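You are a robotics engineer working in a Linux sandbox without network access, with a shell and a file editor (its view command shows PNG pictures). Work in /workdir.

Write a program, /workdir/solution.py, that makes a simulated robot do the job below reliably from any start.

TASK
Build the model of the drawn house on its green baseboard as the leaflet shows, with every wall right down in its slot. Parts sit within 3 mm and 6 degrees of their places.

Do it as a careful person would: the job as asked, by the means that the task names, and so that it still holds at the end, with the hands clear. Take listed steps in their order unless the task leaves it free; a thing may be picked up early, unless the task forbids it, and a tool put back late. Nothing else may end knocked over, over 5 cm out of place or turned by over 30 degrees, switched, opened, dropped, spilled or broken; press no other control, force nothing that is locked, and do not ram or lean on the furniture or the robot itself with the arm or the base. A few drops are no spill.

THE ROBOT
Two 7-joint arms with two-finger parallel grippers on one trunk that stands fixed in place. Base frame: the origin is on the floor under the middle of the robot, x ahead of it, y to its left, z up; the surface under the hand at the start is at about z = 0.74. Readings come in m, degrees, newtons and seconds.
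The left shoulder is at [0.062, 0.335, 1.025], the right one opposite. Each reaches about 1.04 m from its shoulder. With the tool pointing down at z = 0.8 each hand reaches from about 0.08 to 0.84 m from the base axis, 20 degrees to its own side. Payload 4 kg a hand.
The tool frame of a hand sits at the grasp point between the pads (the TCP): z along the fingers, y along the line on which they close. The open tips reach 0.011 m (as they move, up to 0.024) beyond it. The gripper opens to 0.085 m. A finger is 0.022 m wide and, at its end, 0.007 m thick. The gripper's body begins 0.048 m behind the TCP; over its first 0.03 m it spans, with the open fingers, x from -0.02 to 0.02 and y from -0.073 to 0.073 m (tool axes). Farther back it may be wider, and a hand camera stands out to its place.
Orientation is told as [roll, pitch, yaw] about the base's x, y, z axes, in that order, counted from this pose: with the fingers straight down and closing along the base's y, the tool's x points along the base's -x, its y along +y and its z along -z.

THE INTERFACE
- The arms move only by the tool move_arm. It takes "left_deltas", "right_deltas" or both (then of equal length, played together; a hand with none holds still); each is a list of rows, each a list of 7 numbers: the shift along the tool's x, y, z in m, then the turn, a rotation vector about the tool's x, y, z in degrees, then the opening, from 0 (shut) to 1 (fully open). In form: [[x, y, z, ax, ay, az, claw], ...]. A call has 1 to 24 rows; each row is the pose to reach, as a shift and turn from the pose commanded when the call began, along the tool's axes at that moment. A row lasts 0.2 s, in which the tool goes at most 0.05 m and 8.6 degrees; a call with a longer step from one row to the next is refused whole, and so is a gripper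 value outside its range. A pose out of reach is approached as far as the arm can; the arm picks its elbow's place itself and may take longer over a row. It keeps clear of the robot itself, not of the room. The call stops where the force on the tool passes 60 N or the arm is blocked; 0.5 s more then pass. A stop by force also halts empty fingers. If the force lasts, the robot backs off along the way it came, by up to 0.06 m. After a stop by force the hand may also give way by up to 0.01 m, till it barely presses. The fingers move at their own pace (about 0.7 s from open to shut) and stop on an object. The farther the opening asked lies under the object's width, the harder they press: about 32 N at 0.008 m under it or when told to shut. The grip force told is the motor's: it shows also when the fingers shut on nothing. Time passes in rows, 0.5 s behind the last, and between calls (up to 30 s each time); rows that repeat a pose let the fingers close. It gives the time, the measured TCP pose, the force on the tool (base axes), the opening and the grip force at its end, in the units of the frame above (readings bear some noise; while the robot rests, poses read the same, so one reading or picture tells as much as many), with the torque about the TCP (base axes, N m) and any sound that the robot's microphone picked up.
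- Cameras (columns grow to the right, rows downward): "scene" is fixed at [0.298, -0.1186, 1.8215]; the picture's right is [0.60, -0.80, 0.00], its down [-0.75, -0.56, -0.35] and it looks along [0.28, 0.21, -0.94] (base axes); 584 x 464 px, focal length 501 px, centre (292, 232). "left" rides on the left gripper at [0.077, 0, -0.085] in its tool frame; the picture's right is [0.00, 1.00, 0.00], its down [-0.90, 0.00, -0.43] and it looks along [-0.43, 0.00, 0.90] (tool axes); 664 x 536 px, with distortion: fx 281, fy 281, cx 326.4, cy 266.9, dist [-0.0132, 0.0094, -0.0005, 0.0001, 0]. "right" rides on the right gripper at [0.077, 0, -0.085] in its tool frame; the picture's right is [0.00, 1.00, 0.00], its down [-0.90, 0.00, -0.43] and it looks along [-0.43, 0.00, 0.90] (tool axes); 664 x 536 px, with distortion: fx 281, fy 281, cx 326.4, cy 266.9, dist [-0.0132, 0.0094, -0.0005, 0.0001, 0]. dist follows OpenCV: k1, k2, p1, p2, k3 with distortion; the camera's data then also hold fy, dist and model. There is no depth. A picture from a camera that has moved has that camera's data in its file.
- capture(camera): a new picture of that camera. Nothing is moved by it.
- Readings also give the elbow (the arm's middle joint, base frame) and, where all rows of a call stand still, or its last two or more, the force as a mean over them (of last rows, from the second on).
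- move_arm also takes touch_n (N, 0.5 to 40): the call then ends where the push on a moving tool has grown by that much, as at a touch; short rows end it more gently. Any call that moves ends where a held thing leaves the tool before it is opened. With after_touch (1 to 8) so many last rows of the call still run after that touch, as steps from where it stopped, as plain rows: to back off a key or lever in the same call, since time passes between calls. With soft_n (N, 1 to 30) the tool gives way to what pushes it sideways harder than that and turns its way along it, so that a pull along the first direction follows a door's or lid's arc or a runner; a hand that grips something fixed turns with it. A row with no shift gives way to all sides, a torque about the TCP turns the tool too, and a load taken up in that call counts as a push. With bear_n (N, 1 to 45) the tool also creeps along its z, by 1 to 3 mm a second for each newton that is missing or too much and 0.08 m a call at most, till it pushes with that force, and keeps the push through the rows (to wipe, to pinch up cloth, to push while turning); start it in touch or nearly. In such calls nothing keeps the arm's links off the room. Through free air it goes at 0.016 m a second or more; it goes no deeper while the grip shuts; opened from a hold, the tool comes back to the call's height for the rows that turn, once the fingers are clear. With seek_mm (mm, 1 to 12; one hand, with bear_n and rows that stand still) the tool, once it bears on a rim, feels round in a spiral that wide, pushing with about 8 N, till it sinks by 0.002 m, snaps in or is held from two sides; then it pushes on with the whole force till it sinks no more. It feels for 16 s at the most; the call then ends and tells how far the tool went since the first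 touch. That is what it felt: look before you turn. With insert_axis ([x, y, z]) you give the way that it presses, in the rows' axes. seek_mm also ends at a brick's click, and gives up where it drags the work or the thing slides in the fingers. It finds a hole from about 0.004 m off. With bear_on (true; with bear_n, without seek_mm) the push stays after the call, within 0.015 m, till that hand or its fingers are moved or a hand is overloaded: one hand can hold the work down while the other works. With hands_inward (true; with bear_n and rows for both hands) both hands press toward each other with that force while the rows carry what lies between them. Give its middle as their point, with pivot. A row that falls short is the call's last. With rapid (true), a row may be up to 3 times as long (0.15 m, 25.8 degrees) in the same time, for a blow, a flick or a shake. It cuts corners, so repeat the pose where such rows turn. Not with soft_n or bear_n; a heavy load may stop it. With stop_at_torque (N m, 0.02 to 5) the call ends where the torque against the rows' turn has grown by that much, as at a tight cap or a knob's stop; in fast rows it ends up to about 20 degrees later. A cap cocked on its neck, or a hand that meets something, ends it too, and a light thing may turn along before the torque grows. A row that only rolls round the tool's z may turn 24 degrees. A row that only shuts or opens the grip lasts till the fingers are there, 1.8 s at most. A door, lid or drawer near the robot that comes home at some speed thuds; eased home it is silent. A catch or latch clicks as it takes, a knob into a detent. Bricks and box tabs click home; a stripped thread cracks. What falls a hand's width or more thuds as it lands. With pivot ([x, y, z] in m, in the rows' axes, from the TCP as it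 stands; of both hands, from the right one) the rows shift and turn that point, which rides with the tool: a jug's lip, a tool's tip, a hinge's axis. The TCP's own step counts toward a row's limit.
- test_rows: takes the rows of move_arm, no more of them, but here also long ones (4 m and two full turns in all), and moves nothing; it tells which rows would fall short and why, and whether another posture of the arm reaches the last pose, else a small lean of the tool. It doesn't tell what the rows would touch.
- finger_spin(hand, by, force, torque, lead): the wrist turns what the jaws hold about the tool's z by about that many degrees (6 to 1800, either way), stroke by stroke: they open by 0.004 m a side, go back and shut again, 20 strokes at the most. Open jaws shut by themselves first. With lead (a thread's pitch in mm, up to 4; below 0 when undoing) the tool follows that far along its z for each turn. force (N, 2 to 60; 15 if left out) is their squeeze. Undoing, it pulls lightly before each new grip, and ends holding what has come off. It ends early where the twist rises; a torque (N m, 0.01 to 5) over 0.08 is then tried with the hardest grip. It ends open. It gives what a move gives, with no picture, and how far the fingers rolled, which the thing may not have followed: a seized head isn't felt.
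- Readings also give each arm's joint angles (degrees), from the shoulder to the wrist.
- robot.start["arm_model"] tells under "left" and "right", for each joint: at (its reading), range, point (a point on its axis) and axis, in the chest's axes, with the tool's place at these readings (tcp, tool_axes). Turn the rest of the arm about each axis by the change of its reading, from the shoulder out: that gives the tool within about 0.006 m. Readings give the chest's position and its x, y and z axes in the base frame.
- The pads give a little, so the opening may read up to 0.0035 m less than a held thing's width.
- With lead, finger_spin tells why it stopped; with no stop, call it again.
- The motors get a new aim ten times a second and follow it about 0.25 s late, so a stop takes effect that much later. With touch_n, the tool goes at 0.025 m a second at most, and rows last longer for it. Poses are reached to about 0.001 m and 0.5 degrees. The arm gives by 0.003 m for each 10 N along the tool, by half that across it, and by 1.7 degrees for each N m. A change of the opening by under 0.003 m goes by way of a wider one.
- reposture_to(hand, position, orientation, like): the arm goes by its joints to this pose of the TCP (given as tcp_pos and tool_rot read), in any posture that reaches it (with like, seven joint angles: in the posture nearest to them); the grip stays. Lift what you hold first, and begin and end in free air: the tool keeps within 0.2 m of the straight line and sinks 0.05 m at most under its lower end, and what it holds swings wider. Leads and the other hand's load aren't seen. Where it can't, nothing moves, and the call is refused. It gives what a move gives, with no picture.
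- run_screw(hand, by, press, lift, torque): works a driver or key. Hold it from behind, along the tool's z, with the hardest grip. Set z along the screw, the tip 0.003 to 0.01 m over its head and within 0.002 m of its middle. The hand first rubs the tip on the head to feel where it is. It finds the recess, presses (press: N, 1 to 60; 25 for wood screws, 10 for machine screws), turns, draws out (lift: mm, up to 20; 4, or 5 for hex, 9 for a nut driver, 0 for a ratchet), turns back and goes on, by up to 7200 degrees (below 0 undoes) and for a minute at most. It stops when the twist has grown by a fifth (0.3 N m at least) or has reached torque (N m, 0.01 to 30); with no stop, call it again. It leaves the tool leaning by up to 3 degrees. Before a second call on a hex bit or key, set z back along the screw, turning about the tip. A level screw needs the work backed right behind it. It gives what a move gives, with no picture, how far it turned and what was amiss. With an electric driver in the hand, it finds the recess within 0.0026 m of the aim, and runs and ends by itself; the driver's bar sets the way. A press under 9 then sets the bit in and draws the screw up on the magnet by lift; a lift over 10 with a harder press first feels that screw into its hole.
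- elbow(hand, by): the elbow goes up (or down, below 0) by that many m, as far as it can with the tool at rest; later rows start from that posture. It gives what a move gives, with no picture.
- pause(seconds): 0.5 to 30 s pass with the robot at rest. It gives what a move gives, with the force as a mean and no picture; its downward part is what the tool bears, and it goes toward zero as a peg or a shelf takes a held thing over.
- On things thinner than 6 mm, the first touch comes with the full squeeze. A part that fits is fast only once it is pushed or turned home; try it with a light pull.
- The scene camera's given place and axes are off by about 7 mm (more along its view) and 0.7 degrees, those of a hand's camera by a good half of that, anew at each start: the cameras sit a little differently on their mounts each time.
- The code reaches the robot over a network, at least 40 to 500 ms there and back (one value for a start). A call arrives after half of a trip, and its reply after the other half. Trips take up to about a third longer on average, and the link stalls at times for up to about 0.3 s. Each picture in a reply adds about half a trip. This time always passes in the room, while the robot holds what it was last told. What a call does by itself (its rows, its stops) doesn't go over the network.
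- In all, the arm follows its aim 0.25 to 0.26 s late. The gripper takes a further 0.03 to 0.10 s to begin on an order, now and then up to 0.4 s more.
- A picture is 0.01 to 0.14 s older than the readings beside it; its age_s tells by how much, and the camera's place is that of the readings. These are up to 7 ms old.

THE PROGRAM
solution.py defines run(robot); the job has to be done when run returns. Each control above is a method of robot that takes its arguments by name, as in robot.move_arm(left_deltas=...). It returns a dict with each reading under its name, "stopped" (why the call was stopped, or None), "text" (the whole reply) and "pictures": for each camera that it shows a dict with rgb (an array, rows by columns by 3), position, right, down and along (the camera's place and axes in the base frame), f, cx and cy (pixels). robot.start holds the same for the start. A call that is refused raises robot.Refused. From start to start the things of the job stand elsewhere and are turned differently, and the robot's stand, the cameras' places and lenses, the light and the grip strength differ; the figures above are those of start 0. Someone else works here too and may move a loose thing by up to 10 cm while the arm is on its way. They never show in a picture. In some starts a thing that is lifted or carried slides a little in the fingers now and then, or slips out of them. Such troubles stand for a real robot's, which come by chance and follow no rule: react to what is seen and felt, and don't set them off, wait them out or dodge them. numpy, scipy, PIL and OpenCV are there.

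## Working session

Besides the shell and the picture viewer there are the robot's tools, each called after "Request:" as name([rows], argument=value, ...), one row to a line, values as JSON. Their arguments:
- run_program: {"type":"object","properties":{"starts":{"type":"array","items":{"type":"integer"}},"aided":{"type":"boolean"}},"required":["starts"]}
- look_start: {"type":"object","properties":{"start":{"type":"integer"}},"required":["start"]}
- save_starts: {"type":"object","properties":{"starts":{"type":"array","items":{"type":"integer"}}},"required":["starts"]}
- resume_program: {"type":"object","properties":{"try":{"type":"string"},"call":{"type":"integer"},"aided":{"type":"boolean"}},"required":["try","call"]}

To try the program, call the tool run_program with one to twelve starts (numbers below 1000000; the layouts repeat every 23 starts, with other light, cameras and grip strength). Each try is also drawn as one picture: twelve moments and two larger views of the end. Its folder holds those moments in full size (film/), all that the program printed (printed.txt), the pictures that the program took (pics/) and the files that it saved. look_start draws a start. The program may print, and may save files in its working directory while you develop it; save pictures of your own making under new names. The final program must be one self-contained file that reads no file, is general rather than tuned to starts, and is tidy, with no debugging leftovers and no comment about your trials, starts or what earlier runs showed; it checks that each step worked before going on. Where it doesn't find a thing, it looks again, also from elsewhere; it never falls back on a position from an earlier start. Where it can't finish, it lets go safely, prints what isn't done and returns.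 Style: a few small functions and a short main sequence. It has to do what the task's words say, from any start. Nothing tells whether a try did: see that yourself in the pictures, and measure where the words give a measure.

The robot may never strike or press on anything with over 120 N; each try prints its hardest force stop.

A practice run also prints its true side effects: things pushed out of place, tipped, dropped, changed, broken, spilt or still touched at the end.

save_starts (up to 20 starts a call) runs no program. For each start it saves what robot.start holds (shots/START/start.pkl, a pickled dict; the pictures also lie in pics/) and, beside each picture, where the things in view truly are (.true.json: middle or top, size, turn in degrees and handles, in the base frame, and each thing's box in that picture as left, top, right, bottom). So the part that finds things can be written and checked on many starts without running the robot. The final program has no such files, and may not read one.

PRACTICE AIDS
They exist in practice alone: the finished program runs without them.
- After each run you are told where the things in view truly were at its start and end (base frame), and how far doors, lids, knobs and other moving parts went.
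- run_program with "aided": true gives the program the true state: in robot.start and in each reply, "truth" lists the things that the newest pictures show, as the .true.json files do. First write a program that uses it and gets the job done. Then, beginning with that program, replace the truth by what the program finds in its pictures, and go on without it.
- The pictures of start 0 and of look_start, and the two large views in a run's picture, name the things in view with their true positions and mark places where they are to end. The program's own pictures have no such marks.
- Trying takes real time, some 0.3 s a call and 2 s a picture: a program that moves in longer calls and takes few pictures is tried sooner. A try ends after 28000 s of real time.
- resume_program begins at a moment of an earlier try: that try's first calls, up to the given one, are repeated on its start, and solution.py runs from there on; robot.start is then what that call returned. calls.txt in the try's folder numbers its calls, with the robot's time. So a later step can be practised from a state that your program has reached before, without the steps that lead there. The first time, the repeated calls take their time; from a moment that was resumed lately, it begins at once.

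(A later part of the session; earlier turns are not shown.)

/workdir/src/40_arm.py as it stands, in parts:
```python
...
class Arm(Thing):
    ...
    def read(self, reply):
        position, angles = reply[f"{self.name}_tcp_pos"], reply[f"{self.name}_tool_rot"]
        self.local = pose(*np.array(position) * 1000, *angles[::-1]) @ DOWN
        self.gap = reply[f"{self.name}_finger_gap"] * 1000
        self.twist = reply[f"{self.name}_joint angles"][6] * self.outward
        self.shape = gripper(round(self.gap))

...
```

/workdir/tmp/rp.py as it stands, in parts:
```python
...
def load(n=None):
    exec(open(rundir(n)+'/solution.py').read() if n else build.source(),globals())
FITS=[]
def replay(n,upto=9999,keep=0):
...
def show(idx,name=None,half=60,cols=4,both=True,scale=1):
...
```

```bash
cd /workdir && cat src/50_plan.py src/60_job.py; cat src/dev_tail.txt; cat build.py; cat tmp/ed.py; cat tmp/rp.py
```

```text
# ---------------------------------------------------------------- choosing grips

FINGER_ROOM, REGRIP_COST = 14, 4.0
Move = namedtuple("Move", "arm grip width place final")


def grips_across(handle, axis):
    """The ways to close the fingers on a handle along one of its axes: tool pose and width."""
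    centre, half = handle.hull.mean(0), np.ptp(handle.hull, axis=0) / 2
    spins = range(0, 90, 18) if len(handle.hull) > len(CORNERS) else [0]
    width, bite = round(2 * half[axis]), np.minimum(2 * half - 2, PAD)
    for y, lean in product((AXES[axis], -AXES[axis]), np.arange(0, 360, 7.5)):
        z = turn(y * lean) @ AXES[axis - 1]
        x = np.cross(y, z)
        at_rim = -np.sign(z) * (half - bite + PAD / 2 * (abs(x) + abs(z)))
        pads = [at_rim * a for a in AXES if abs(z @ a) > 0.6] + [at_rim] * int(abs(z).max() < 0.87)
        for pad, spin in product(pads, spins):
            yield pose(*centre, spin) @ frame(np.c_[x, y, z], pad - z * (fingertip(width) - PAD / 2)), width


@lru_cache(None)
def grips(shape):
    ways = [way for handle, axes in shape.handles for axis in axes for way in grips_across(handle, axis)]
    return [np.array(column) for column in zip(*ways)]


def rests(part):
    """The ways in which a part can lie on a table, each with the angle by which it may tip without falling."""
    sides = [pose(roll=90) @ pose(yaw=90 * i) for i in range(max(1, 4 // len(part.places)))]
    found = []
    for way in [pose(), *sides, pose(roll=180)]:
        points = apply(way, part.shape.hull - part.shape.middle)
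        height = -points[:, 2].min()
        foot = points[points[:, 2] < 0.5 - height, :2]
        tipping = heading((height, min(foot.max(0).min(), -foot.min(0).max())))
        if tipping > 3:
            found.append((pose(z=height) @ way @ pose(*-part.shape.middle), tipping))
    return found


def grip_costs(arms, shape, places, tools, widths):
    """The cost of each arm and grip (columns) at each place of the part (rows), obstacles aside."""
    costs = np.full((len(places), len(arms), len(tools)), np.inf)
    place, grip = np.nonzero(places[:, 2, :3] @ tools[:, :3, 2].T < -0.55)
    held = places[place] @ tools[grip]
    pads = held[:, :3, 3] + held[:, :3, 2] * (fingertip(widths[grip, None]) - PAD / 2)
    weight = (places[place] @ [*shape.middle, 1])[:, :3] - pads
    twisting = (np.cross(weight, Z) * held[:, :3, 1]).sum(1) * shape.volume / 1.2e6
    for i, arm in enumerate(arms):
        costs[place, i, grip] = arm.strain(held) + twisting ** 2 + (widths[grip] / 70) ** 2
    return costs.reshape(len(places), -1)


def crowding(part, place, grip, width, others):
    """The cost of how near the gripper comes to other things; infinite where it would touch."""
    shut, ajar = (Body(gripper(min(gap, OPEN)), place @ grip) for gap in (width, width + FINGER_ROOM))
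    if corners(shut)[:, 2].min() < TABLE_Z + 1 or clearance(ajar, [Body(part.shape, place)]) < 0.5:
        return np.inf
    room = min(clearance(ajar, others), clearance(shut, others))
    return np.inf if room < 1 else 3 * ramp(room, 8, 1) ** 2


def cheapest_chain(costs, stays, check):
    """The cheapest way of (grip, place) moves from place 0 to a place whose stay is free, and its cost.

    check(place, grip) adds to the cost of a grip; it is asked only about grips on a chosen way.
    """
    checked = set()
    while True:
        from_place = np.where(stays == 0, 0, np.inf)
        for _ in range(4):
            from_grip = (costs + from_place[:, None]).min(0)
            from_place = np.where(stays == 0, 0, (costs + from_grip).min(1) + stays)
        if np.isinf(from_place[0]):
            return [], np.inf
        place, moves, used = 0, [], set()
        while stays[place]:
            grip = (costs[place] + from_grip).argmin()
            moves.append((grip, (costs[:, grip] + from_place).argmin()))
            used |= {(place, grip), (moves[-1][1], grip)}
            place = moves[-1][1]
        if used <= checked:
            return moves, from_place[0] - stays[0]
        for pair in used - checked:
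            costs[pair] += check(*pair)
        checked |= used


def plan_move(arms, part, others, spots=()):
    """The first move on the part's way into the house, by way of the free spots if need be, and the way's cost."""
    tools, widths = grips(part.shape)
    stops = [(pose(*spot, yaw) @ rest, REGRIP_COST + 10 / tipping)
             for rest, tipping in rests(part) for spot in spots for yaw in range(0, 360, 30)]
    places = np.array([part.pose, *(part.seat.pose @ part.places), *(place for place, _ in stops)])
    stays = np.array([REGRIP_COST] + [0] * len(part.places) + [stay for _, stay in stops])

    @lru_cache(None)
    def check(place, grip):
        return crowding(part, places[place], tools[grip], widths[grip], others)

    costs = grip_costs(arms, part.shape, places, tools, widths)
    moves, cost = cheapest_chain(costs, stays, lambda place, column: check(place, column % len(tools)))
    if not moves:
        return None, cost
    (arm, grip), place = divmod(moves[0][0], len(tools)), places[moves[0][1]]
    return Move(arms[arm], tools[grip], widths[grip], place, len(moves) == 1), cost


# ---------------------------------------------------------------- the job

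ARM_SPACING = 150


class Bench:
    """The two arms, and what they know of the things on the table."""

    def __init__(self, robot):
        self.arms = [Arm(robot, "left"), Arm(robot, "right")]
        self.stands, self.parts = make_kit()
        self.board = self.stands[0]
        self.table = np.zeros(PLAN.shape[:2], bool)
        self.skyline = TABLE_Z + 72

    @property
    def things(self):
        return [thing for thing in self.stands + self.parts if thing.known]

    @property
    def lost(self):
        return sorted((t for t in self.stands + self.parts if t.local is None), key=lambda t: -t.shape.volume)

    def group(self, thing):
        return [thing] + [part for part in self.parts if thing in part.chain[1:]]

    def besides(self, thing):
        return [other for other in self.things if thing not in other.chain]

    def other(self, arm):
        return self.arms[arm is self.arms[0]]

    def look(self, arm):
        return arm.look(self.other(arm))


def overhead(bench, arm, tool):
    """The tool pose, raised so that the hand and its load pass over everything."""
    load = np.vstack([corners(thing) for thing in bench.group(arm)])
    return shifted(tool, Z * max(0, bench.skyline + 20 - apply(tool @ inv(arm.pose), load)[:, 2].min()))


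def way_over(bench, arm, target):
    """The way to the target, or to above it, and whether it keeps clear of the other arm."""
    path, other = [arm.within_reach(overhead(bench, arm, tool)) for tool in arm.route(target)], bench.other(arm)
    return path, cdist(arm.spheres(np.array(path + [target])), other.spheres(other.pose)).min() > ARM_SPACING


def travel(bench, arm, target):
    path, clear = way_over(bench, arm, target)
    if not clear and target is not arm.rest:
        travel(bench, bench.other(arm), bench.other(arm).rest)
    if not arm.move(*path):
        raise Mishap(f"the {arm.name} arm was stopped on its way")


def watch(bench, arm, target):
    """Points the idle hand's camera at the target, from as near as the other arm allows."""
    for farther in (1, 1.3, 1.6):
        for tool in arm.viewpoints(target, np.array([-170, 190 * farther * arm.outward, 210]))[:5]:
            if way_over(bench, arm, tool)[1]:
                return travel(bench, arm, tool)


def look_from(bench, arm, target, offset, twist=0):
    tools = arm.viewpoints(np.array(target), np.array(offset), twist)
    travel(bench, arm, tools[0] if tools else arm.rest)
    return bench.look(arm)


def recognise(bench, thing, views):
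    """Searches the views for a thing that stands by itself, and tells whether it was found."""
    group, found = bench.group(thing), [(0.35, None)]
    thing.put(np.eye(4))
    bodies = [Body(member.shape, member.pose) for member in group]
    guessed = [guess for view in views for guess in guesses(view, bodies, [np.eye(4)], bench.besides(thing))]
    for score, place in sorted(guessed, key=lambda guess: -guess[0])[:6]:
        thing.put(place)
        fit(views, bench.things, about(thing, SLIDING), COARSE[2:])
        found.append((score * support(views, bench.things, group), thing.pose))
    thing.put(max(found, key=lambda guess: guess[0])[1])
    note('recognise', thing.name, sorted([round(float(f[0]), 2) for f in found[1:]])[::-1], thing.known and to_step(thing.pose))  # DEV
    return thing.known


def survey(bench, wanted):
    """Looks over the whole table, from further places while a wanted thing is missing."""
    for sideways, lean in ((250, 0), (100, 150), (400, -150)):
        views = [look_from(bench, arm, (x, sideways * arm.outward, TABLE_Z), (offset, lean * arm.outward, 400))
                 for arm in bench.arms for x, offset in ((540, -20), (720, -120))]
        if all([thing.known or recognise(bench, thing, views) for thing in wanted]):
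            for view in views:
                bench.table |= (view.plan[BLUE] > 0) | (paint(view, bench.things, (0, 0), bench.table.shape) > 0)
            return
    raise Mishap("cannot find the " + ", the ".join(thing.name for thing in wanted if not thing.known))


def calibrate(bench, arm):
    """Learns how the hand's camera sits on its mount, by looking at the board from all round."""
    board = bench.board
    views = [look_from(bench, arm, board.middle, (-100 + x, 50 * arm.outward + y, 230), twist)
             for x, y, twist in ((0, 70, -130), (-70, 0, -60), (70, 0, 0), (0, -70, 60), (-40, 40, 130))]
    mount = fit(views, [board], about(board, SLIDING), (20, 20, 14, 14) + COARSE, CAMERA_MOUNT)
    note('calibrate', arm.name, to_step(mount), to_step(board.pose), [support([view], [board], [board]) for view in views])  # DEV
    if min(support([view], [board], [board]) for view in views) < 0.8:
        board.put(None)
        raise Mishap("the baseboard is not where it was")
    arm.mount = arm.mount @ mount


def confirm(bench, thing, views):
    """Takes a thing as lost unless the views show it where it is thought to be."""
    share = support(views, bench.things, bench.group(thing))
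    note('confirm', thing.name, share, to_step(thing.local))  # DEV
    if share < 0.5:
        thing.put(None)
        raise Mishap(f"the {thing.name} is not where it was")


def relocate(bench, part, views):
    """Measures anew where a part is, and first the stand that it is on."""
    for thing in dict.fromkeys([part.chain[-1], part]):
        fit(views, bench.things, about(thing, SEATED if thing.base else SLIDING), FINE if thing.base else COARSE)
        confirm(bench, thing, views)


def examine(bench, part):
    """Looks at a loose part from both of its sides, to be sure which way round it is."""
    arm = min(bench.arms, key=lambda arm: norm(arm.shoulder - part.middle))
    middle, across = part.middle, part.pose[:3, 1] * [100, 100, 0]
    if not recognise(bench, part, [look_from(bench, arm, middle, side * across + [-40, 0, 250]) for side in (1, -1)]):
        raise Mishap(f"the {part.name} is not where it was")


def free_spots(bench, part):
    """Places on the table with room to set the part down."""
    table = cv2.morphologyEx(np.uint8(bench.table), cv2.MORPH_CLOSE, np.ones((5, 5)))
    radius = norm(part.shape.hull - part.shape.middle, axis=1).max()
    spots = PLAN[::12, ::12][cv2.distanceTransform(table, cv2.DIST_L2, 5)[::12, ::12] * CELL > radius + 15]
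    spots = spots[Solids(bench.besides(part)).distance(spots + 10 * Z) > radius + 15]
    return sorted(spots, key=lambda spot: max(norm(spot - arm.shoulder) for arm in bench.arms))[:16]


def choose_move(bench, part):
    move, cost = plan_move(bench.arms, part, bench.besides(part))
    if cost > 2 * REGRIP_COST:
        move, cost = plan_move(bench.arms, part, bench.besides(part), free_spots(bench, part))
    if not move:
        raise Mishap(f"no grip takes the {part.name} to its place")
    note('plan', part.name, move.arm.name, 'w', move.width, 'final', move.final, 'cost', cost, 'lean', angle(-(part.pose @ move.grip)[2, 2]), to_step(move.place))  # DEV
    return move


def pick(bench, part, move):
    arm = move.arm
    travel(bench, arm, shifted(part.pose @ move.grip, 60 * Z))
    relocate(bench, part, [bench.look(arm)])
    tool = part.pose @ move.grip
    arm.opening = min(move.width + FINGER_ROOM, OPEN)
    if not (arm.move(shifted(tool, 32 * Z), stride=15) and arm.move(tool, stride=4, touch_n=5)):
        raise Mishap(f"the fingers met something above the {part.name}")
    note('at grip', to_step(inv(tool) @ arm.pose))  # DEV
    arm.set_fingers(0)
    note('gap', arm.gap)  # DEV
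    if abs(arm.gap - move.width) > 4:
        raise Mishap(f"the fingers missed the {part.name}")
    part.base, part.local = arm, inv(move.grip)
    arm.move(shifted(arm.pose, 12 * Z), stride=4)


def measure(bench, arm, part, goal):
    """Measures with both cameras how the part sits in the fingers, and where the house is."""
    if arm.gap < 4:
        part.put(None)
        raise Mishap(f"the {part.name} slipped out of the fingers")
    views = [bench.look(arm), bench.look(bench.other(arm))]
    loose = about(bench.board, SLIDING) if goal.base else {}
    before = part.local  # DEV
    fit(views, bench.things, {**loose, part: (arm.pose @ pose(z=12), GRIPPED)}, COARSE[2:])
    note('measure', to_step(inv(goal.pose) @ part.pose), 'slip', to_step(inv(before) @ part.local), [support([v], bench.things, g) for v in views for g in ([part], bench.group(bench.board))], to_step(bench.board.pose)[[0, 1, 5]])  # DEV
    return views


def bring(arm, part, place, **how):
    return arm.move(place @ inv(part.local), **how)


def misfit(part, place):
    """How far the part's corners are from those of a place, at most: sideways, and upwards."""
    offsets = corners(part) - corners(Body(part.shape, place))
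    return norm(offsets[:, :2], axis=1).max(), offsets[:, 2].max()


def roomy_side(bench, part, goal):
    """A small shift that keeps the part off its neighbours while it goes down past them."""
    shifts = [np.zeros(3), *(3 * CIRCLE[::2] @ goal.pose[:3, :3].T * [1, 1, 0])]
    ghosts = [Body(part.shape, shifted(goal.pose, shift + (part.depth + 5) * Z)) for shift in shifts]
    return shifts[np.argmax([min(3.5, clearance(ghost, bench.besides(part))) for ghost in ghosts])]


def lower(bench, arm, part, goal):
    """Carries the part over its goal and lowers it, measuring on the way, till it is right down."""
    depth = part.depth if goal.base else 0
    aside = roomy_side(bench, part, goal)
    travel(bench, arm, shifted(goal.pose, aside + (depth + 25) * Z) @ inv(part.local))
    watch(bench, bench.other(arm), goal.middle)
    views = measure(bench, arm, part, goal)
    if goal.base:
        confirm(bench, bench.board, views)
    bring(arm, part, shifted(goal.pose, aside + (part.pose[2, 3] - goal.pose[2, 3] - 8) * Z))
    if not bring(arm, part, shifted(goal.pose, aside + (depth + 10) * Z), stride=5, touch_n=5):
        raise Mishap(f"the {part.name} met something on its way down")
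    for attempt in range(4):
        for height in (4, 3, 2.5, 2):
            measure(bench, arm, part, goal)
            if height < 4 and misfit(part, goal.pose)[0] < 0.5:
                break
            bring(arm, part, shifted(goal.pose, (depth + height) * Z), stride=3, touch_n=5)
        bring(arm, part, shifted(goal.pose, -2.5 * Z), stride=1, touch_n=6)
        note('down', to_step(inv(goal.pose) @ part.pose))  # DEV
        if part.middle[2] - goal.middle[2] < 1.2:
            return
        arm.move(shifted(arm.pose, (depth + 4) * Z), stride=3)
    raise Mishap(f"the {part.name} does not go in")


def let_go(bench, arm):
    arm.set_fingers(arm.gap + FINGER_ROOM)
    arm.move(shifted(arm.pose, 30 * Z), overhead(bench, arm, shifted(arm.pose, 60 * Z)), stride=15)
    arm.set_fingers(OPEN)


def carry_out(bench, part, move):
    goal = Thing("goal", part.shape)
    goal.put(move.place, part.seat if move.final else None)
    pick(bench, part, move)
    lower(bench, move.arm, part, goal)
    part.put(goal.pose, goal.base)
    bench.skyline = max(bench.skyline, corners(part)[:, 2].max())
    let_go(bench, move.arm)
    relocate(bench, part, [bench.look(arm) for arm in bench.arms])
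    note('placed', part.name, to_step(inv(goal.pose) @ part.pose))  # DEV


def run(robot):
    bench = Bench(robot)
    for arm in bench.arms:
        arm.raise_elbow()
        note(LOG[-1][2][arm.name + '_joint angles'])  # DEV
    survey(bench, [bench.board])
    for arm in bench.arms:
        calibrate(bench, arm)
    survey(bench, bench.lost)
    for part in bench.parts:
        if not part.base:
            examine(bench, part)
        while part.base is not part.seat:
            carry_out(bench, part, choose_move(bench, part))
    for arm in bench.arms:
        travel(bench, arm, arm.rest)


import pickle, time, traceback
np.set_printoptions(suppress=True, precision=2, linewidth=250)
LOG, NOTES = [], []


def _fmt(a):
    if isinstance(a, (float, np.floating)):
        return f'{a:.2f}'
    if isinstance(a, (list, tuple, np.ndarray)):
        return '[' + ' '.join(_fmt(x) for x in a) + ']'
    return str(a)


def note(*a):
    NOTES.append(f'{len(LOG) - 1:4d} ' + ' '.join(_fmt(x) for x in a))


def _strip(r):
    r = dict(r)
    r['pictures'] = {c: {k: v for k, v in p.items() if k != 'rgb'} for c, p in (r.get('pictures') or {}).items()}
    return r


class Logged:
    def __init__(self, robot):
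        self.robot, self.start, self.Refused = robot, robot.start, robot.Refused
        LOG.append(('start', {}, _strip(robot.start)))

    def __getattr__(self, name):
        def call(**kw):
            r = getattr(self.robot, name)(**kw)
            LOG.append((name, kw, _strip(r)))
            extra = [l for l in r['text'].split('\n') if l and not l.startswith(('t:', 'left_', 'right_', 'chest', 'left joints', 'right joints', 'stops so far'))]
            if extra and name != 'capture':
                s = 'left' if 'left_deltas' in kw else 'right'
                note('   >>', r.get('t'), ' | '.join(extra).replace('the force on the tool changed by as much as was asked', 'touch').replace("; the commanded pose now lies on the row's line, as far along as the tool got", ''), r.get(s + '_ft_force'))
            return r
        return call


_run = run


def run(robot):
    t0 = time.process_time()
    try:
        _run(Logged(robot))
    except Exception:
        note(traceback.format_exc())
        print(traceback.format_exc()[-400:])
    finally:
        print('calls', len(LOG), 'pics', sum(l[0] == 'capture' for l in LOG), 'cpu', round(time.process_time() - t0))
        if type(robot).__name__ != 'Replay':
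            pickle.dump(LOG, open('log.pkl', 'wb'))
            open('notes.txt', 'w').write('\n'.join(NOTES) + '\n')
"""python build.py [final]: joins src/*.py into solution.py (dev build keeps '# DEV' lines and adds logging)."""
import glob,sys
def source(dev=True):
    s=''.join(open(f).read() for f in sorted(glob.glob('/workdir/src/*.py')))
    if dev: return s+open('/workdir/src/dev_tail.txt').read()
    return ''.join(l for l in s.splitlines(True) if not l.rstrip().endswith('# DEV'))
if __name__=='__main__':
    s=source(sys.argv[1:]!=['final']); compile(s,'solution.py','exec'); open('/workdir/solution.py','w').write(s); print(s.count('\n'),'lines')
def sub(name,old,new,count=1):
    import glob
    f=glob.glob(f'/workdir/src/*{name}*')[0]; s=open(f).read()
    assert s.count(old)>=1 and (count==0 or s.count(old)==count),(name,old[:60],s.count(old))
    open(f,'w').write(s.replace(old,new))
def cut(name,a,b,new):
    import glob
    f=glob.glob(f'/workdir/src/*{name}*')[0]; s=open(f).read(); i=s.index(a); j=s.index(b,i) if b else len(s)
    open(f,'w').write(s[:i]+new+s[j:])
"""Replay a logged run offline: exec this, then replay(run, upto) -> FITS list of snapshots."""
import sys,os; sys.path[:0]=['/workdir','/workdir/tmp']
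import build,glob,copy
from sheet import sheet
def rundir(n): return glob.glob(f'/workdir/runs/{int(n):03d}_*')[0]
class Done(BaseException): pass
class Replay:
    class Refused(Exception): pass
    def __init__(s,d,upto):
        import pickle; s.d=d; s.L=pickle.load(open(d+'/log.pkl','rb')); s.i=0; s.start=s.L[0][2]; s.upto=upto
        caps=[i for i,l in enumerate(s.L) if l[0]=='capture']; fs=sorted(glob.glob(d+'/pics/*.png'),key=lambda f:int(os.path.basename(f).split('_')[0]))
        s.files=dict(zip(caps,fs[len(fs)-len(caps):]))
    def __getattr__(s,name):
        def call(**kw):
            import cv2
            s.i+=1
            if s.i>=len(s.L) or s.i>s.upto: raise Done
            n,k,r=s.L[s.i]
            if n!=name or (n=='capture' and k!=kw): print('DIVERGED at',s.i,n,name); raise Done
            for c,p in r['pictures'].items(): p['rgb']=cv2.imread(s.files[s.i])[:,:,::-1].copy()
            return r
        return call
def load(n=None):
    exec(open(rundir(n)+'/solution.py').read() if n else build.source(),globals())
FITS=[]
def replay(n,upto=9999,keep=0):
    global fit
    f0=fit
    def spy(views,things,loose,*a,**k):
        pre={t.name:t.pose for t in loose}; cams=[v.pose for v in views]
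        r=f0(views,things,loose,*a,**k)
        if len(LOG)-1>=keep: FITS.append(dict(i=len(LOG)-1,views=[(v.picture,v.pose,v.hands) for v in views],cams=cams,things=[Thing(t.name,t.shape,None,t.pose) for t in things],pre=pre,loose={t.name:x for t,x in loose.items()},bases={t.name:t.base and t.base.name for t in things}))
        return r
    fit=spy
    try: run(Replay(rundir(n),upto))
    except Done: pass
    fit=f0
def draw(v,things,centre=None,half=80,size=480,dots=True):
    if centre is None: x0=y0=0; sc=1; W,H=664,536
    else: c=v.pixels(centre); x0,y0=c-half; sc=size/2/half; W=H=size
    im=cv2.warpAffine(v.picture['rgb'],np.array([[sc,0,-x0*sc],[0,sc,-y0*sc]],'f8'),(W,H),flags=cv2.INTER_CUBIC)
    S=Solids(things+v.hands)
    for t in things if dots else []:
        _,px,n=visible_edges(v,t,S)[:3]; o,w=nearest_edges(v,px,n,2)
        for u,a,b in zip(px,o,w): cv2.circle(im,tuple(((u-[x0,y0])*sc*16).astype(int)),14 if sc>1 else 8,(0,255,0) if b>.2 and abs(a)<.8 else (255,0,0),-1,cv2.LINE_AA,4)
    return im
def show(idx,name=None,half=60,cols=4,both=True,scale=1):
    ims=[]
    for i in idx:
        f=[f for f in FITS if f['i']==i][-1]; c=next((t.middle for t in f['things'] if t.name==name),None)
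        for a in f['views']:
            for dots in ((0,1) if both else (1,)):
                im=draw(View(*a),f['things'],c,half,dots=dots); cv2.putText(im,str(i),(5,25),0,.8,(255,255,0),2); ims.append(im)
    sheet(ims,cols,scale,'/workdir/tmp/a.png')
```

View /workdir/start0/pics/000_scene.png

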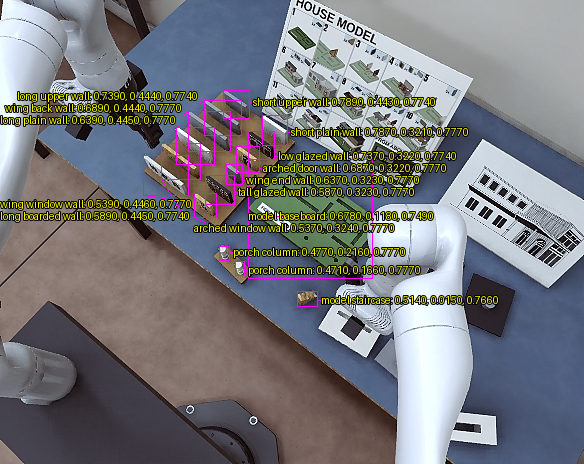

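```bash
cd /workdir && cat runs/010_start3/notes.txt | cut -c1-260; ls runs/010_start3; ls runs; ps aux | head -20; cat tmp/truth.py tmp/sheet.py tmp/p1.py
```

```text
   1 [-2.00 14.10 -2.50 93.20 0.80 73.00 -0.70]
   2 [-2.30 13.80 -2.60 93.50 0.70 72.70 -0.60]
  10 recognise baseboard [0.72 0.61 0.54 0.43 0.20 0.20] [606.86 49.07 739.41 0.06 0.07 -95.92]
  20 calibrate left [4.48 2.78 1.89 -0.04 0.40 -0.10] [604.10 44.82 739.42 -0.10 0.04 -95.76] [0.99 0.90 1.00 0.99 0.94]
  31 calibrate right [-0.72 -0.09 -6.94 -0.11 -0.36 0.36] [603.95 45.16 739.39 -0.13 0.10 -95.76] [1.00 0.91 1.00 0.99 0.97]
  40 recognise wall rack [0.63 0.48] [573.41 341.38 739.71 0.00 -0.01 -78.37]
  40 recognise wing storey [0.77 0.66 0.46 0.44 0.41 0.33] [446.60 -371.31 740.00 -0.02 0.00 -93.72]
  40 recognise porch deck [0.85 0.50 0.40 0.29 0.12 0.12] [481.26 -187.48 739.84 -0.01 -0.04 -83.67]
  40 recognise wing deck [0.74 0.66 0.41 0.37 0.28 0.10] [678.74 -215.77 739.81 -0.03 0.01 31.97]
  40 recognise main roof [0.92 0.92 0.88 0.88 0.16 0.16] [683.64 -370.11 740.00 -0.00 0.01 54.29]
  40 recognise wing roof [0.83 0.83 0.77 0.77 0.49 0.49] [548.61 -364.44 739.98 0.01 -0.01 77.17]
  40 recognise column holder [0.68 0.68 0.67 0.67 0.58 0.58] [471.81 74.34 739.99 -0.02 -0.01 90.51]
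  40 recognise staircase [0.61 0.60 0.54 0.53 0.52 0.50] [431.54 -52.91 740.09 -0.02 0.01 26.65]
  44 recognise staircase [0.67 0.63 0.62 0.62 0.52 0.26] [431.53 -52.86 739.98 -0.01 0.01 26.17]
  44 plan staircase left w 16 final True cost 0.19 lean 0.01 [621.63 -18.94 749.36 -0.13 0.10 -95.76]
  47 confirm staircase 0.80 [429.94 -53.84 740.02 0.00 -0.01 26.23]
  49 at grip [-0.40 0.13 -0.77 0.10 -0.11 -0.17]
  50 gap 16.10
  55 measure [3.19 -0.10 81.14 -0.42 -3.17 -0.44] slip [4.28 -0.05 -0.77 -0.20 -3.11 -0.11] [0.80 0.98 0.45 0.95] [604.05 45.24 -95.76]
  55 confirm baseboard 0.96 [604.05 45.24 739.21 -0.12 0.11 -95.76]
  59 measure [-1.60 0.85 18.13 -0.08 1.12 -0.23] slip [-1.11 -0.06 1.16 -0.23 0.73 -0.17] [0.90 0.96 0.77 0.93] [604.14 45.19 -95.77]
  62 measure [-0.14 0.54 10.69 0.26 -0.77 0.01] slip [0.97 0.10 -1.63 0.10 -0.60 -0.22] [0.84 0.97 0.60 0.93] [604.26 45.17 -95.79]
  65 measure [0.68 -0.37 10.70 -0.10 0.06 -0.17] slip [0.18 0.11 0.09 0.11 -0.02 -0.14] [0.85 0.96 0.59 0.93] [604.24 45.39 -95.78]
  68 measure [0.68 -0.20 10.91 -0.13 0.03 -0.31] slip [0.03 0.02 0.05 -0.03 -0.01 -0.15] [0.85 0.96 0.60 0.93] [604.21 45.38 -95.78]
  70    >> 156.90 stopped in row 9 (left hand): touch [-0.20 -0.10 0.40]
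  70 down [0.55 -0.20 6.91 0.11 -0.01 -0.12]
  73 measure [1.54 0.18 20.10 -0.07 -0.27 -0.24] slip [0.64 -0.17 0.61 -0.25 -0.16 -0.05] [0.82 0.96 0.50 0.94] [604.29 45.28 -95.74]
  76 measure [0.13 -0.02 11.46 -0.07 -0.31 -0.28] slip [0.38 0.02 0.28 0.02 -0.06 -0.06] [0.80 0.95 0.50 0.94] [604.32 45.24 -95.76]
  77    >> 164.70 stopped in row 10 (left hand): touch [-0.90 -0.90 0.80]
  77 down [0.22 -0.08 7.82 -0.01 -0.12 0.24]
  80 measure [-0.45 -0.12 18.98 -0.07 -0.10 0.21] slip [-0.41 0.00 -0.43 -0.04 0.06 -0.02] [0.81 0.97 0.50 0.94] [604.21 45.32 -95.77]
  83 measure [-0.06 1.16 11.85 0.57 0.08 0.18] slip [-0.05 0.20 -0.07 0.28 -0.02 -0.03] [0.78 0.96 0.51 0.94] [604.32 45.36 -95.77]
  86 measure [-0.09 -0.29 11.07 0.12 0.38 -0.37] slip [0.24 0.20 0.27 0.24 -0.00 -0.04] [0.79 0.95 0.45 0.93] [604.23 45.36 -95.77]
  89 measure [0.48 -0.34 11.16 -0.02 -0.32 0.12] slip [0.07 0.11 0.05 0.14 -0.02 -0.03] [0.78 0.96 0.48 0.93] [604.22 45.34 -95.77]
  91    >> 176.80 stopped in row 9 (left hand): touch [0.30 -0.10 0.50]
  91 down [0.00 -0.03 6.78 -0.10 0.18 0.17]
  94 measure [-0.44 -0.18 19.19 -0.09 0.21 0.16] slip [-0.32 0.03 -0.14 0.05 0.05 0.01] [0.76 0.97 0.51 0.93] [604.00 45.32 -95.79]
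  97 measure [2.99 -0.58 11.70 0.23 -3.39 -0.42] slip [2.71 0.24 0.14 0.34 -3.53 -0.09] [0.71 0.97 0.47 0.92] [604.08 45.31 -95.80]
 100 measure [1.95 0.25 10.31 0.32 -1.88 -0.16] slip [1.73 -0.04 -0.12 -0.14 -1.57 -0.24] [0.70 0.95 0.45 0.93] [604.07 45.28 -95.82]
 103 measure [-4.41 0.00 12.03 -0.33 4.35 -0.28] slip [-4.33 -0.21 0.88 -0.30 4.05 -0.15] [0.75 0.94 0.51 0.92] [604.10 45.22 -95.81]
 105    >> 189.60 stopped in row 9 (left hand): touch [-0.50 1.10 0.40]
 105 down [-0.05 0.19 6.45 0.05 -0.00 0.01]
 106 Traceback (most recent call last):
  File "solution.py", line 1081, in run
    _run(Logged(robot))
    ~~~~^^^^^^^^^^^^^^^
  File "solution.py", line 1030, in run
    carry_out(bench, part, choose_move(bench, part))
    ~~~~~~~~~^^^^^^^^^^^^^^^^^^^^^^^^^^^^^^^^^^^^^^^
  File "solution.py", line 1009, in carry_out
    lower(bench, move.arm, part, goal)
    ~~~~~^^^^^^^^^^^^^^^^^^^^^^^^^^^^^
  File "solution.py", line 996, in lower
    raise Mishap(f"the {part.name} does not go in")
<run_path>.Mishap: the staircase does not go in

calls.txt
film
film.png
log.pkl
notes.txt
pics
printed.txt
solution.py
002_start1
004_start0
005_start4
006_start4
007_start4
008_start3
009_start3
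010_start3
USER       PID %CPU %MEM    VSZ   RSS TTY      STAT START   TIME COMMAND
root         1  0.2  0.3  67160 14660 ?        S<Ll 13:25   0:12 /process_api --firecracker-init --addr 0.0.0.0:2024 --max-ws-buffer-size 32768 --block-local-connections --log-vsock-port 5002 --control-vsock-port 5001 --listen-vsock-port 2024 --tcp-readiness-only --auth-required
root         2  0.0  0.0      0     0 ?        S    13:25   0:00 [kthreadd]
root         3  0.0  0.0      0     0 ?        S    13:25   0:00 [pool_workqueue_release]
root         4  0.0  0.0      0     0 ?        I<   13:25   0:00 [kworker/R-rcu_gp]
root         5  0.0  0.0      0     0 ?        I<   13:25   0:00 [kworker/R-sync_wq]
root         6  0.0  0.0      0     0 ?        I<   13:25   0:00 [kworker/R-kvfree_rcu_reclaim]
root         7  0.0  0.0      0     0 ?        I<   13:25   0:00 [kworker/R-slub_flushwq]
root         8  0.0  0.0      0     0 ?        I<   13:25   0:00 [kworker/R-netns]
root        10  0.0  0.0      0     0 ?        I<   13:25   0:00 [kworker/0:0H-kblockd]
root        13  0.0  0.0      0     0 ?        I<   13:25   0:00 [kworker/R-mm_percpu_wq]
root        14  0.0  0.0      0     0 ?        S    13:25   0:00 [ksoftirqd/0]
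root        15  0.0  0.0      0     0 ?        I    13:25   0:00 [rcu_preempt]
root        16  0.0  0.0      0     0 ?        S    13:25   0:00 [rcu_exp_par_gp_kthread_worker/0]
root        17  0.0  0.0      0     0 ?        S    13:25   0:00 [rcu_exp_gp_kthread_worker]
root        18  0.0  0.0      0     0 ?        S    13:25   0:00 [migration/0]
root        19  0.0  0.0      0     0 ?        I<   13:25   0:00 [kworker/R-vmap_drain]
root        20  0.0  0.0      0     0 ?        I<   13:25   0:00 [kworker/R-vmap_drain_helpers]
root        21  0.0  0.0      0     0 ?        S    13:25   0:00 [cpuhp/0]
root        22  0.0  0.0      0     0 ?        S    13:25   0:00 [cpuhp/1]
import json,glob,numpy as np
def truth(s):
    out={}
    for f in sorted(glob.glob(f'/workdir/shots/{s}/pics/*.true.json')):
        for t in json.load(open(f))['things']:
            c=np.array(t['centre'])*1e3; n=t['name']
            if n=='porch column':
                out.setdefault(n,[])
                if not any(np.linalg.norm(c[:2]-o[:2])<5 for o in out[n]): out[n].append(np.r_[c[:2],t.get('yaw',0)])
            else: out[n]=np.r_[c[:2],t.get('yaw',0)]
    return out
if __name__=='__main__':
    np.set_printoptions(suppress=True,precision=0)
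    for s in range(23):
        t=truth(s); b=t['model baseboard'].copy()
        if s in(5,22): b[2]+=180
        a=np.radians(b[2]); R=np.array([[np.cos(a),-np.sin(a)],[np.sin(a),np.cos(a)]])
        def off(p,d): # distance of each shoulder from the wall plane
            P=b[:2]+R@p; n=R@[-d[1],d[0]]; return [int(abs((P-S)@n)) for S in ((60,330),(60,-330))]
        def roff(n):
            w=t[n]; a=np.radians(w[2]); return [int(abs((w[:2]-S)@[-np.sin(a),np.cos(a)])) for S in ((60,330),(60,-330))]
        print(s,'board',b,'back',off([62,64],[1,0]),'front',off([62,-16],[1,0]),'| rack',t['long upper wall'],roff('long upper wall'),roff('short upper wall'),'stairs',t.get('model staircase'),'col',np.mean(t['porch column'],0)[:2])
import pickle,cv2,sys,numpy as np
def sheet(ims,cols,scale,out):
    ims=[cv2.resize(np.ascontiguousarray(i),None,fx=scale,fy=scale,interpolation=cv2.INTER_AREA if scale<1 else cv2.INTER_CUBIC) for i in ims]
    while len(ims)%cols: ims.append(ims[0]*0)
    cv2.imwrite(out,np.vstack([np.hstack(ims[r:r+cols]) for r in range(0,len(ims),cols)])[:,:,::-1])
if __name__=='__main__':
    L=pickle.load(open(sys.argv[1]+'/log.pkl','rb'))
    idx=eval(sys.argv[2]); ims=[]
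    for i in idx:
        im=L[i]['pic']['rgb'].copy(); cv2.putText(im,f"{i} {L[i]['tag']}",(5,30),0,1,(255,255,0),2); ims.append(im)
    sheet(ims,int(sys.argv[3]),float(sys.argv[4]),'tmp/a.png')
import sys; sys.path[:0]=['/workdir','/workdir/tmp']
import build; exec(build.source())
from truth import truth
class Fake:
    def __init__(s,n): s.start=pickle.load(open(f'shots/{n}/start.pkl','rb'))
DET=pickle.load(open('tmp/det.pkl','rb'))
def setup(s):
    b=Bench(Fake(s)); N={t.name:t for t in b.stands+b.parts}; T=truth(s)
    for t in b.lost:
        if (s,t.name) in DET: p=DET[s,t.name]; t.put(pose(p[0,3],p[1,3],740,heading(p[:3,0])))
    x=T['model baseboard']; b.board.put(pose(x[0],x[1],740,x[2]+180*(s in(5,22))))
    x=T['long upper wall']; N['wall rack'].put(pose(x[0],x[1],740,x[2])@pose(61,-75))
    front=min(corners(t)[:,0].min() for t in b.things)-20
    b.table=(PLAN[...,0]>front)&(PLAN[...,0]<b.board.pose[0,3]+130)&(abs(PLAN[...,1])<600)
    return b
if __name__=='__main__':
  for s in eval(sys.argv[1]):
    b=setup(s); line=f'{s:2d}'; t0=time.time()
    for p in b.parts:
        line+=' '+''.join(w[0] for w in p.name.split())+':'
        if not p.known: line+='?'; p.put(p.seat.pose@p.places[0],p.seat); continue
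        for k in range(5):
            try: m=choose_move(b,p)
            except Mishap: line+='FAIL'; p.put(p.seat.pose@p.places[0],p.seat); break
            line+=f"{m.arm.name[0].upper()}{m.width}/{angle(-(p.pose@m.grip)[2,2]):.0f}"
            if k==0: c=NOTES[-1].split('cost ')[1].split()[0]
            p.put(m.place,p.seat if m.final else None)
            if m.final: line+=f'({float(c):.0f})'; break
    print(line,round(time.time()-t0),'s',flush=True)
```

```bash
cd /workdir && cat > tmp/r1.py <<'E'
exec(open('/workdir/tmp/rp.py').read())
load(10); replay(10,9999,44)
import pickle
out=[]
for f in FITS:
    out.append(dict(i=f['i'],views=[(p,c,[(None,h.pose) for h in hs]) for p,c,hs in f['views']],cams=f['cams'],things={t.name:t.pose for t in f['things']},pre=f['pre'],loose=f['loose'],bases=f['bases']))
pickle.dump(out,open('tmp/f10.pkl','wb'))
show([55,62],'staircase',60)
E
time python tmp/r1.py
```

```text
Traceback (most recent call last):
  File "<string>", line 1081, in run
  File "<string>", line 1030, in run
  File "<string>", line 1009, in carry_out
  File "<string>", line 996, in lower
Mishap: the staircase does not go in

calls 107 pics 51 cpu 45
real	0m43.416s
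user	0m45.399s
sys	0m0.418s
```

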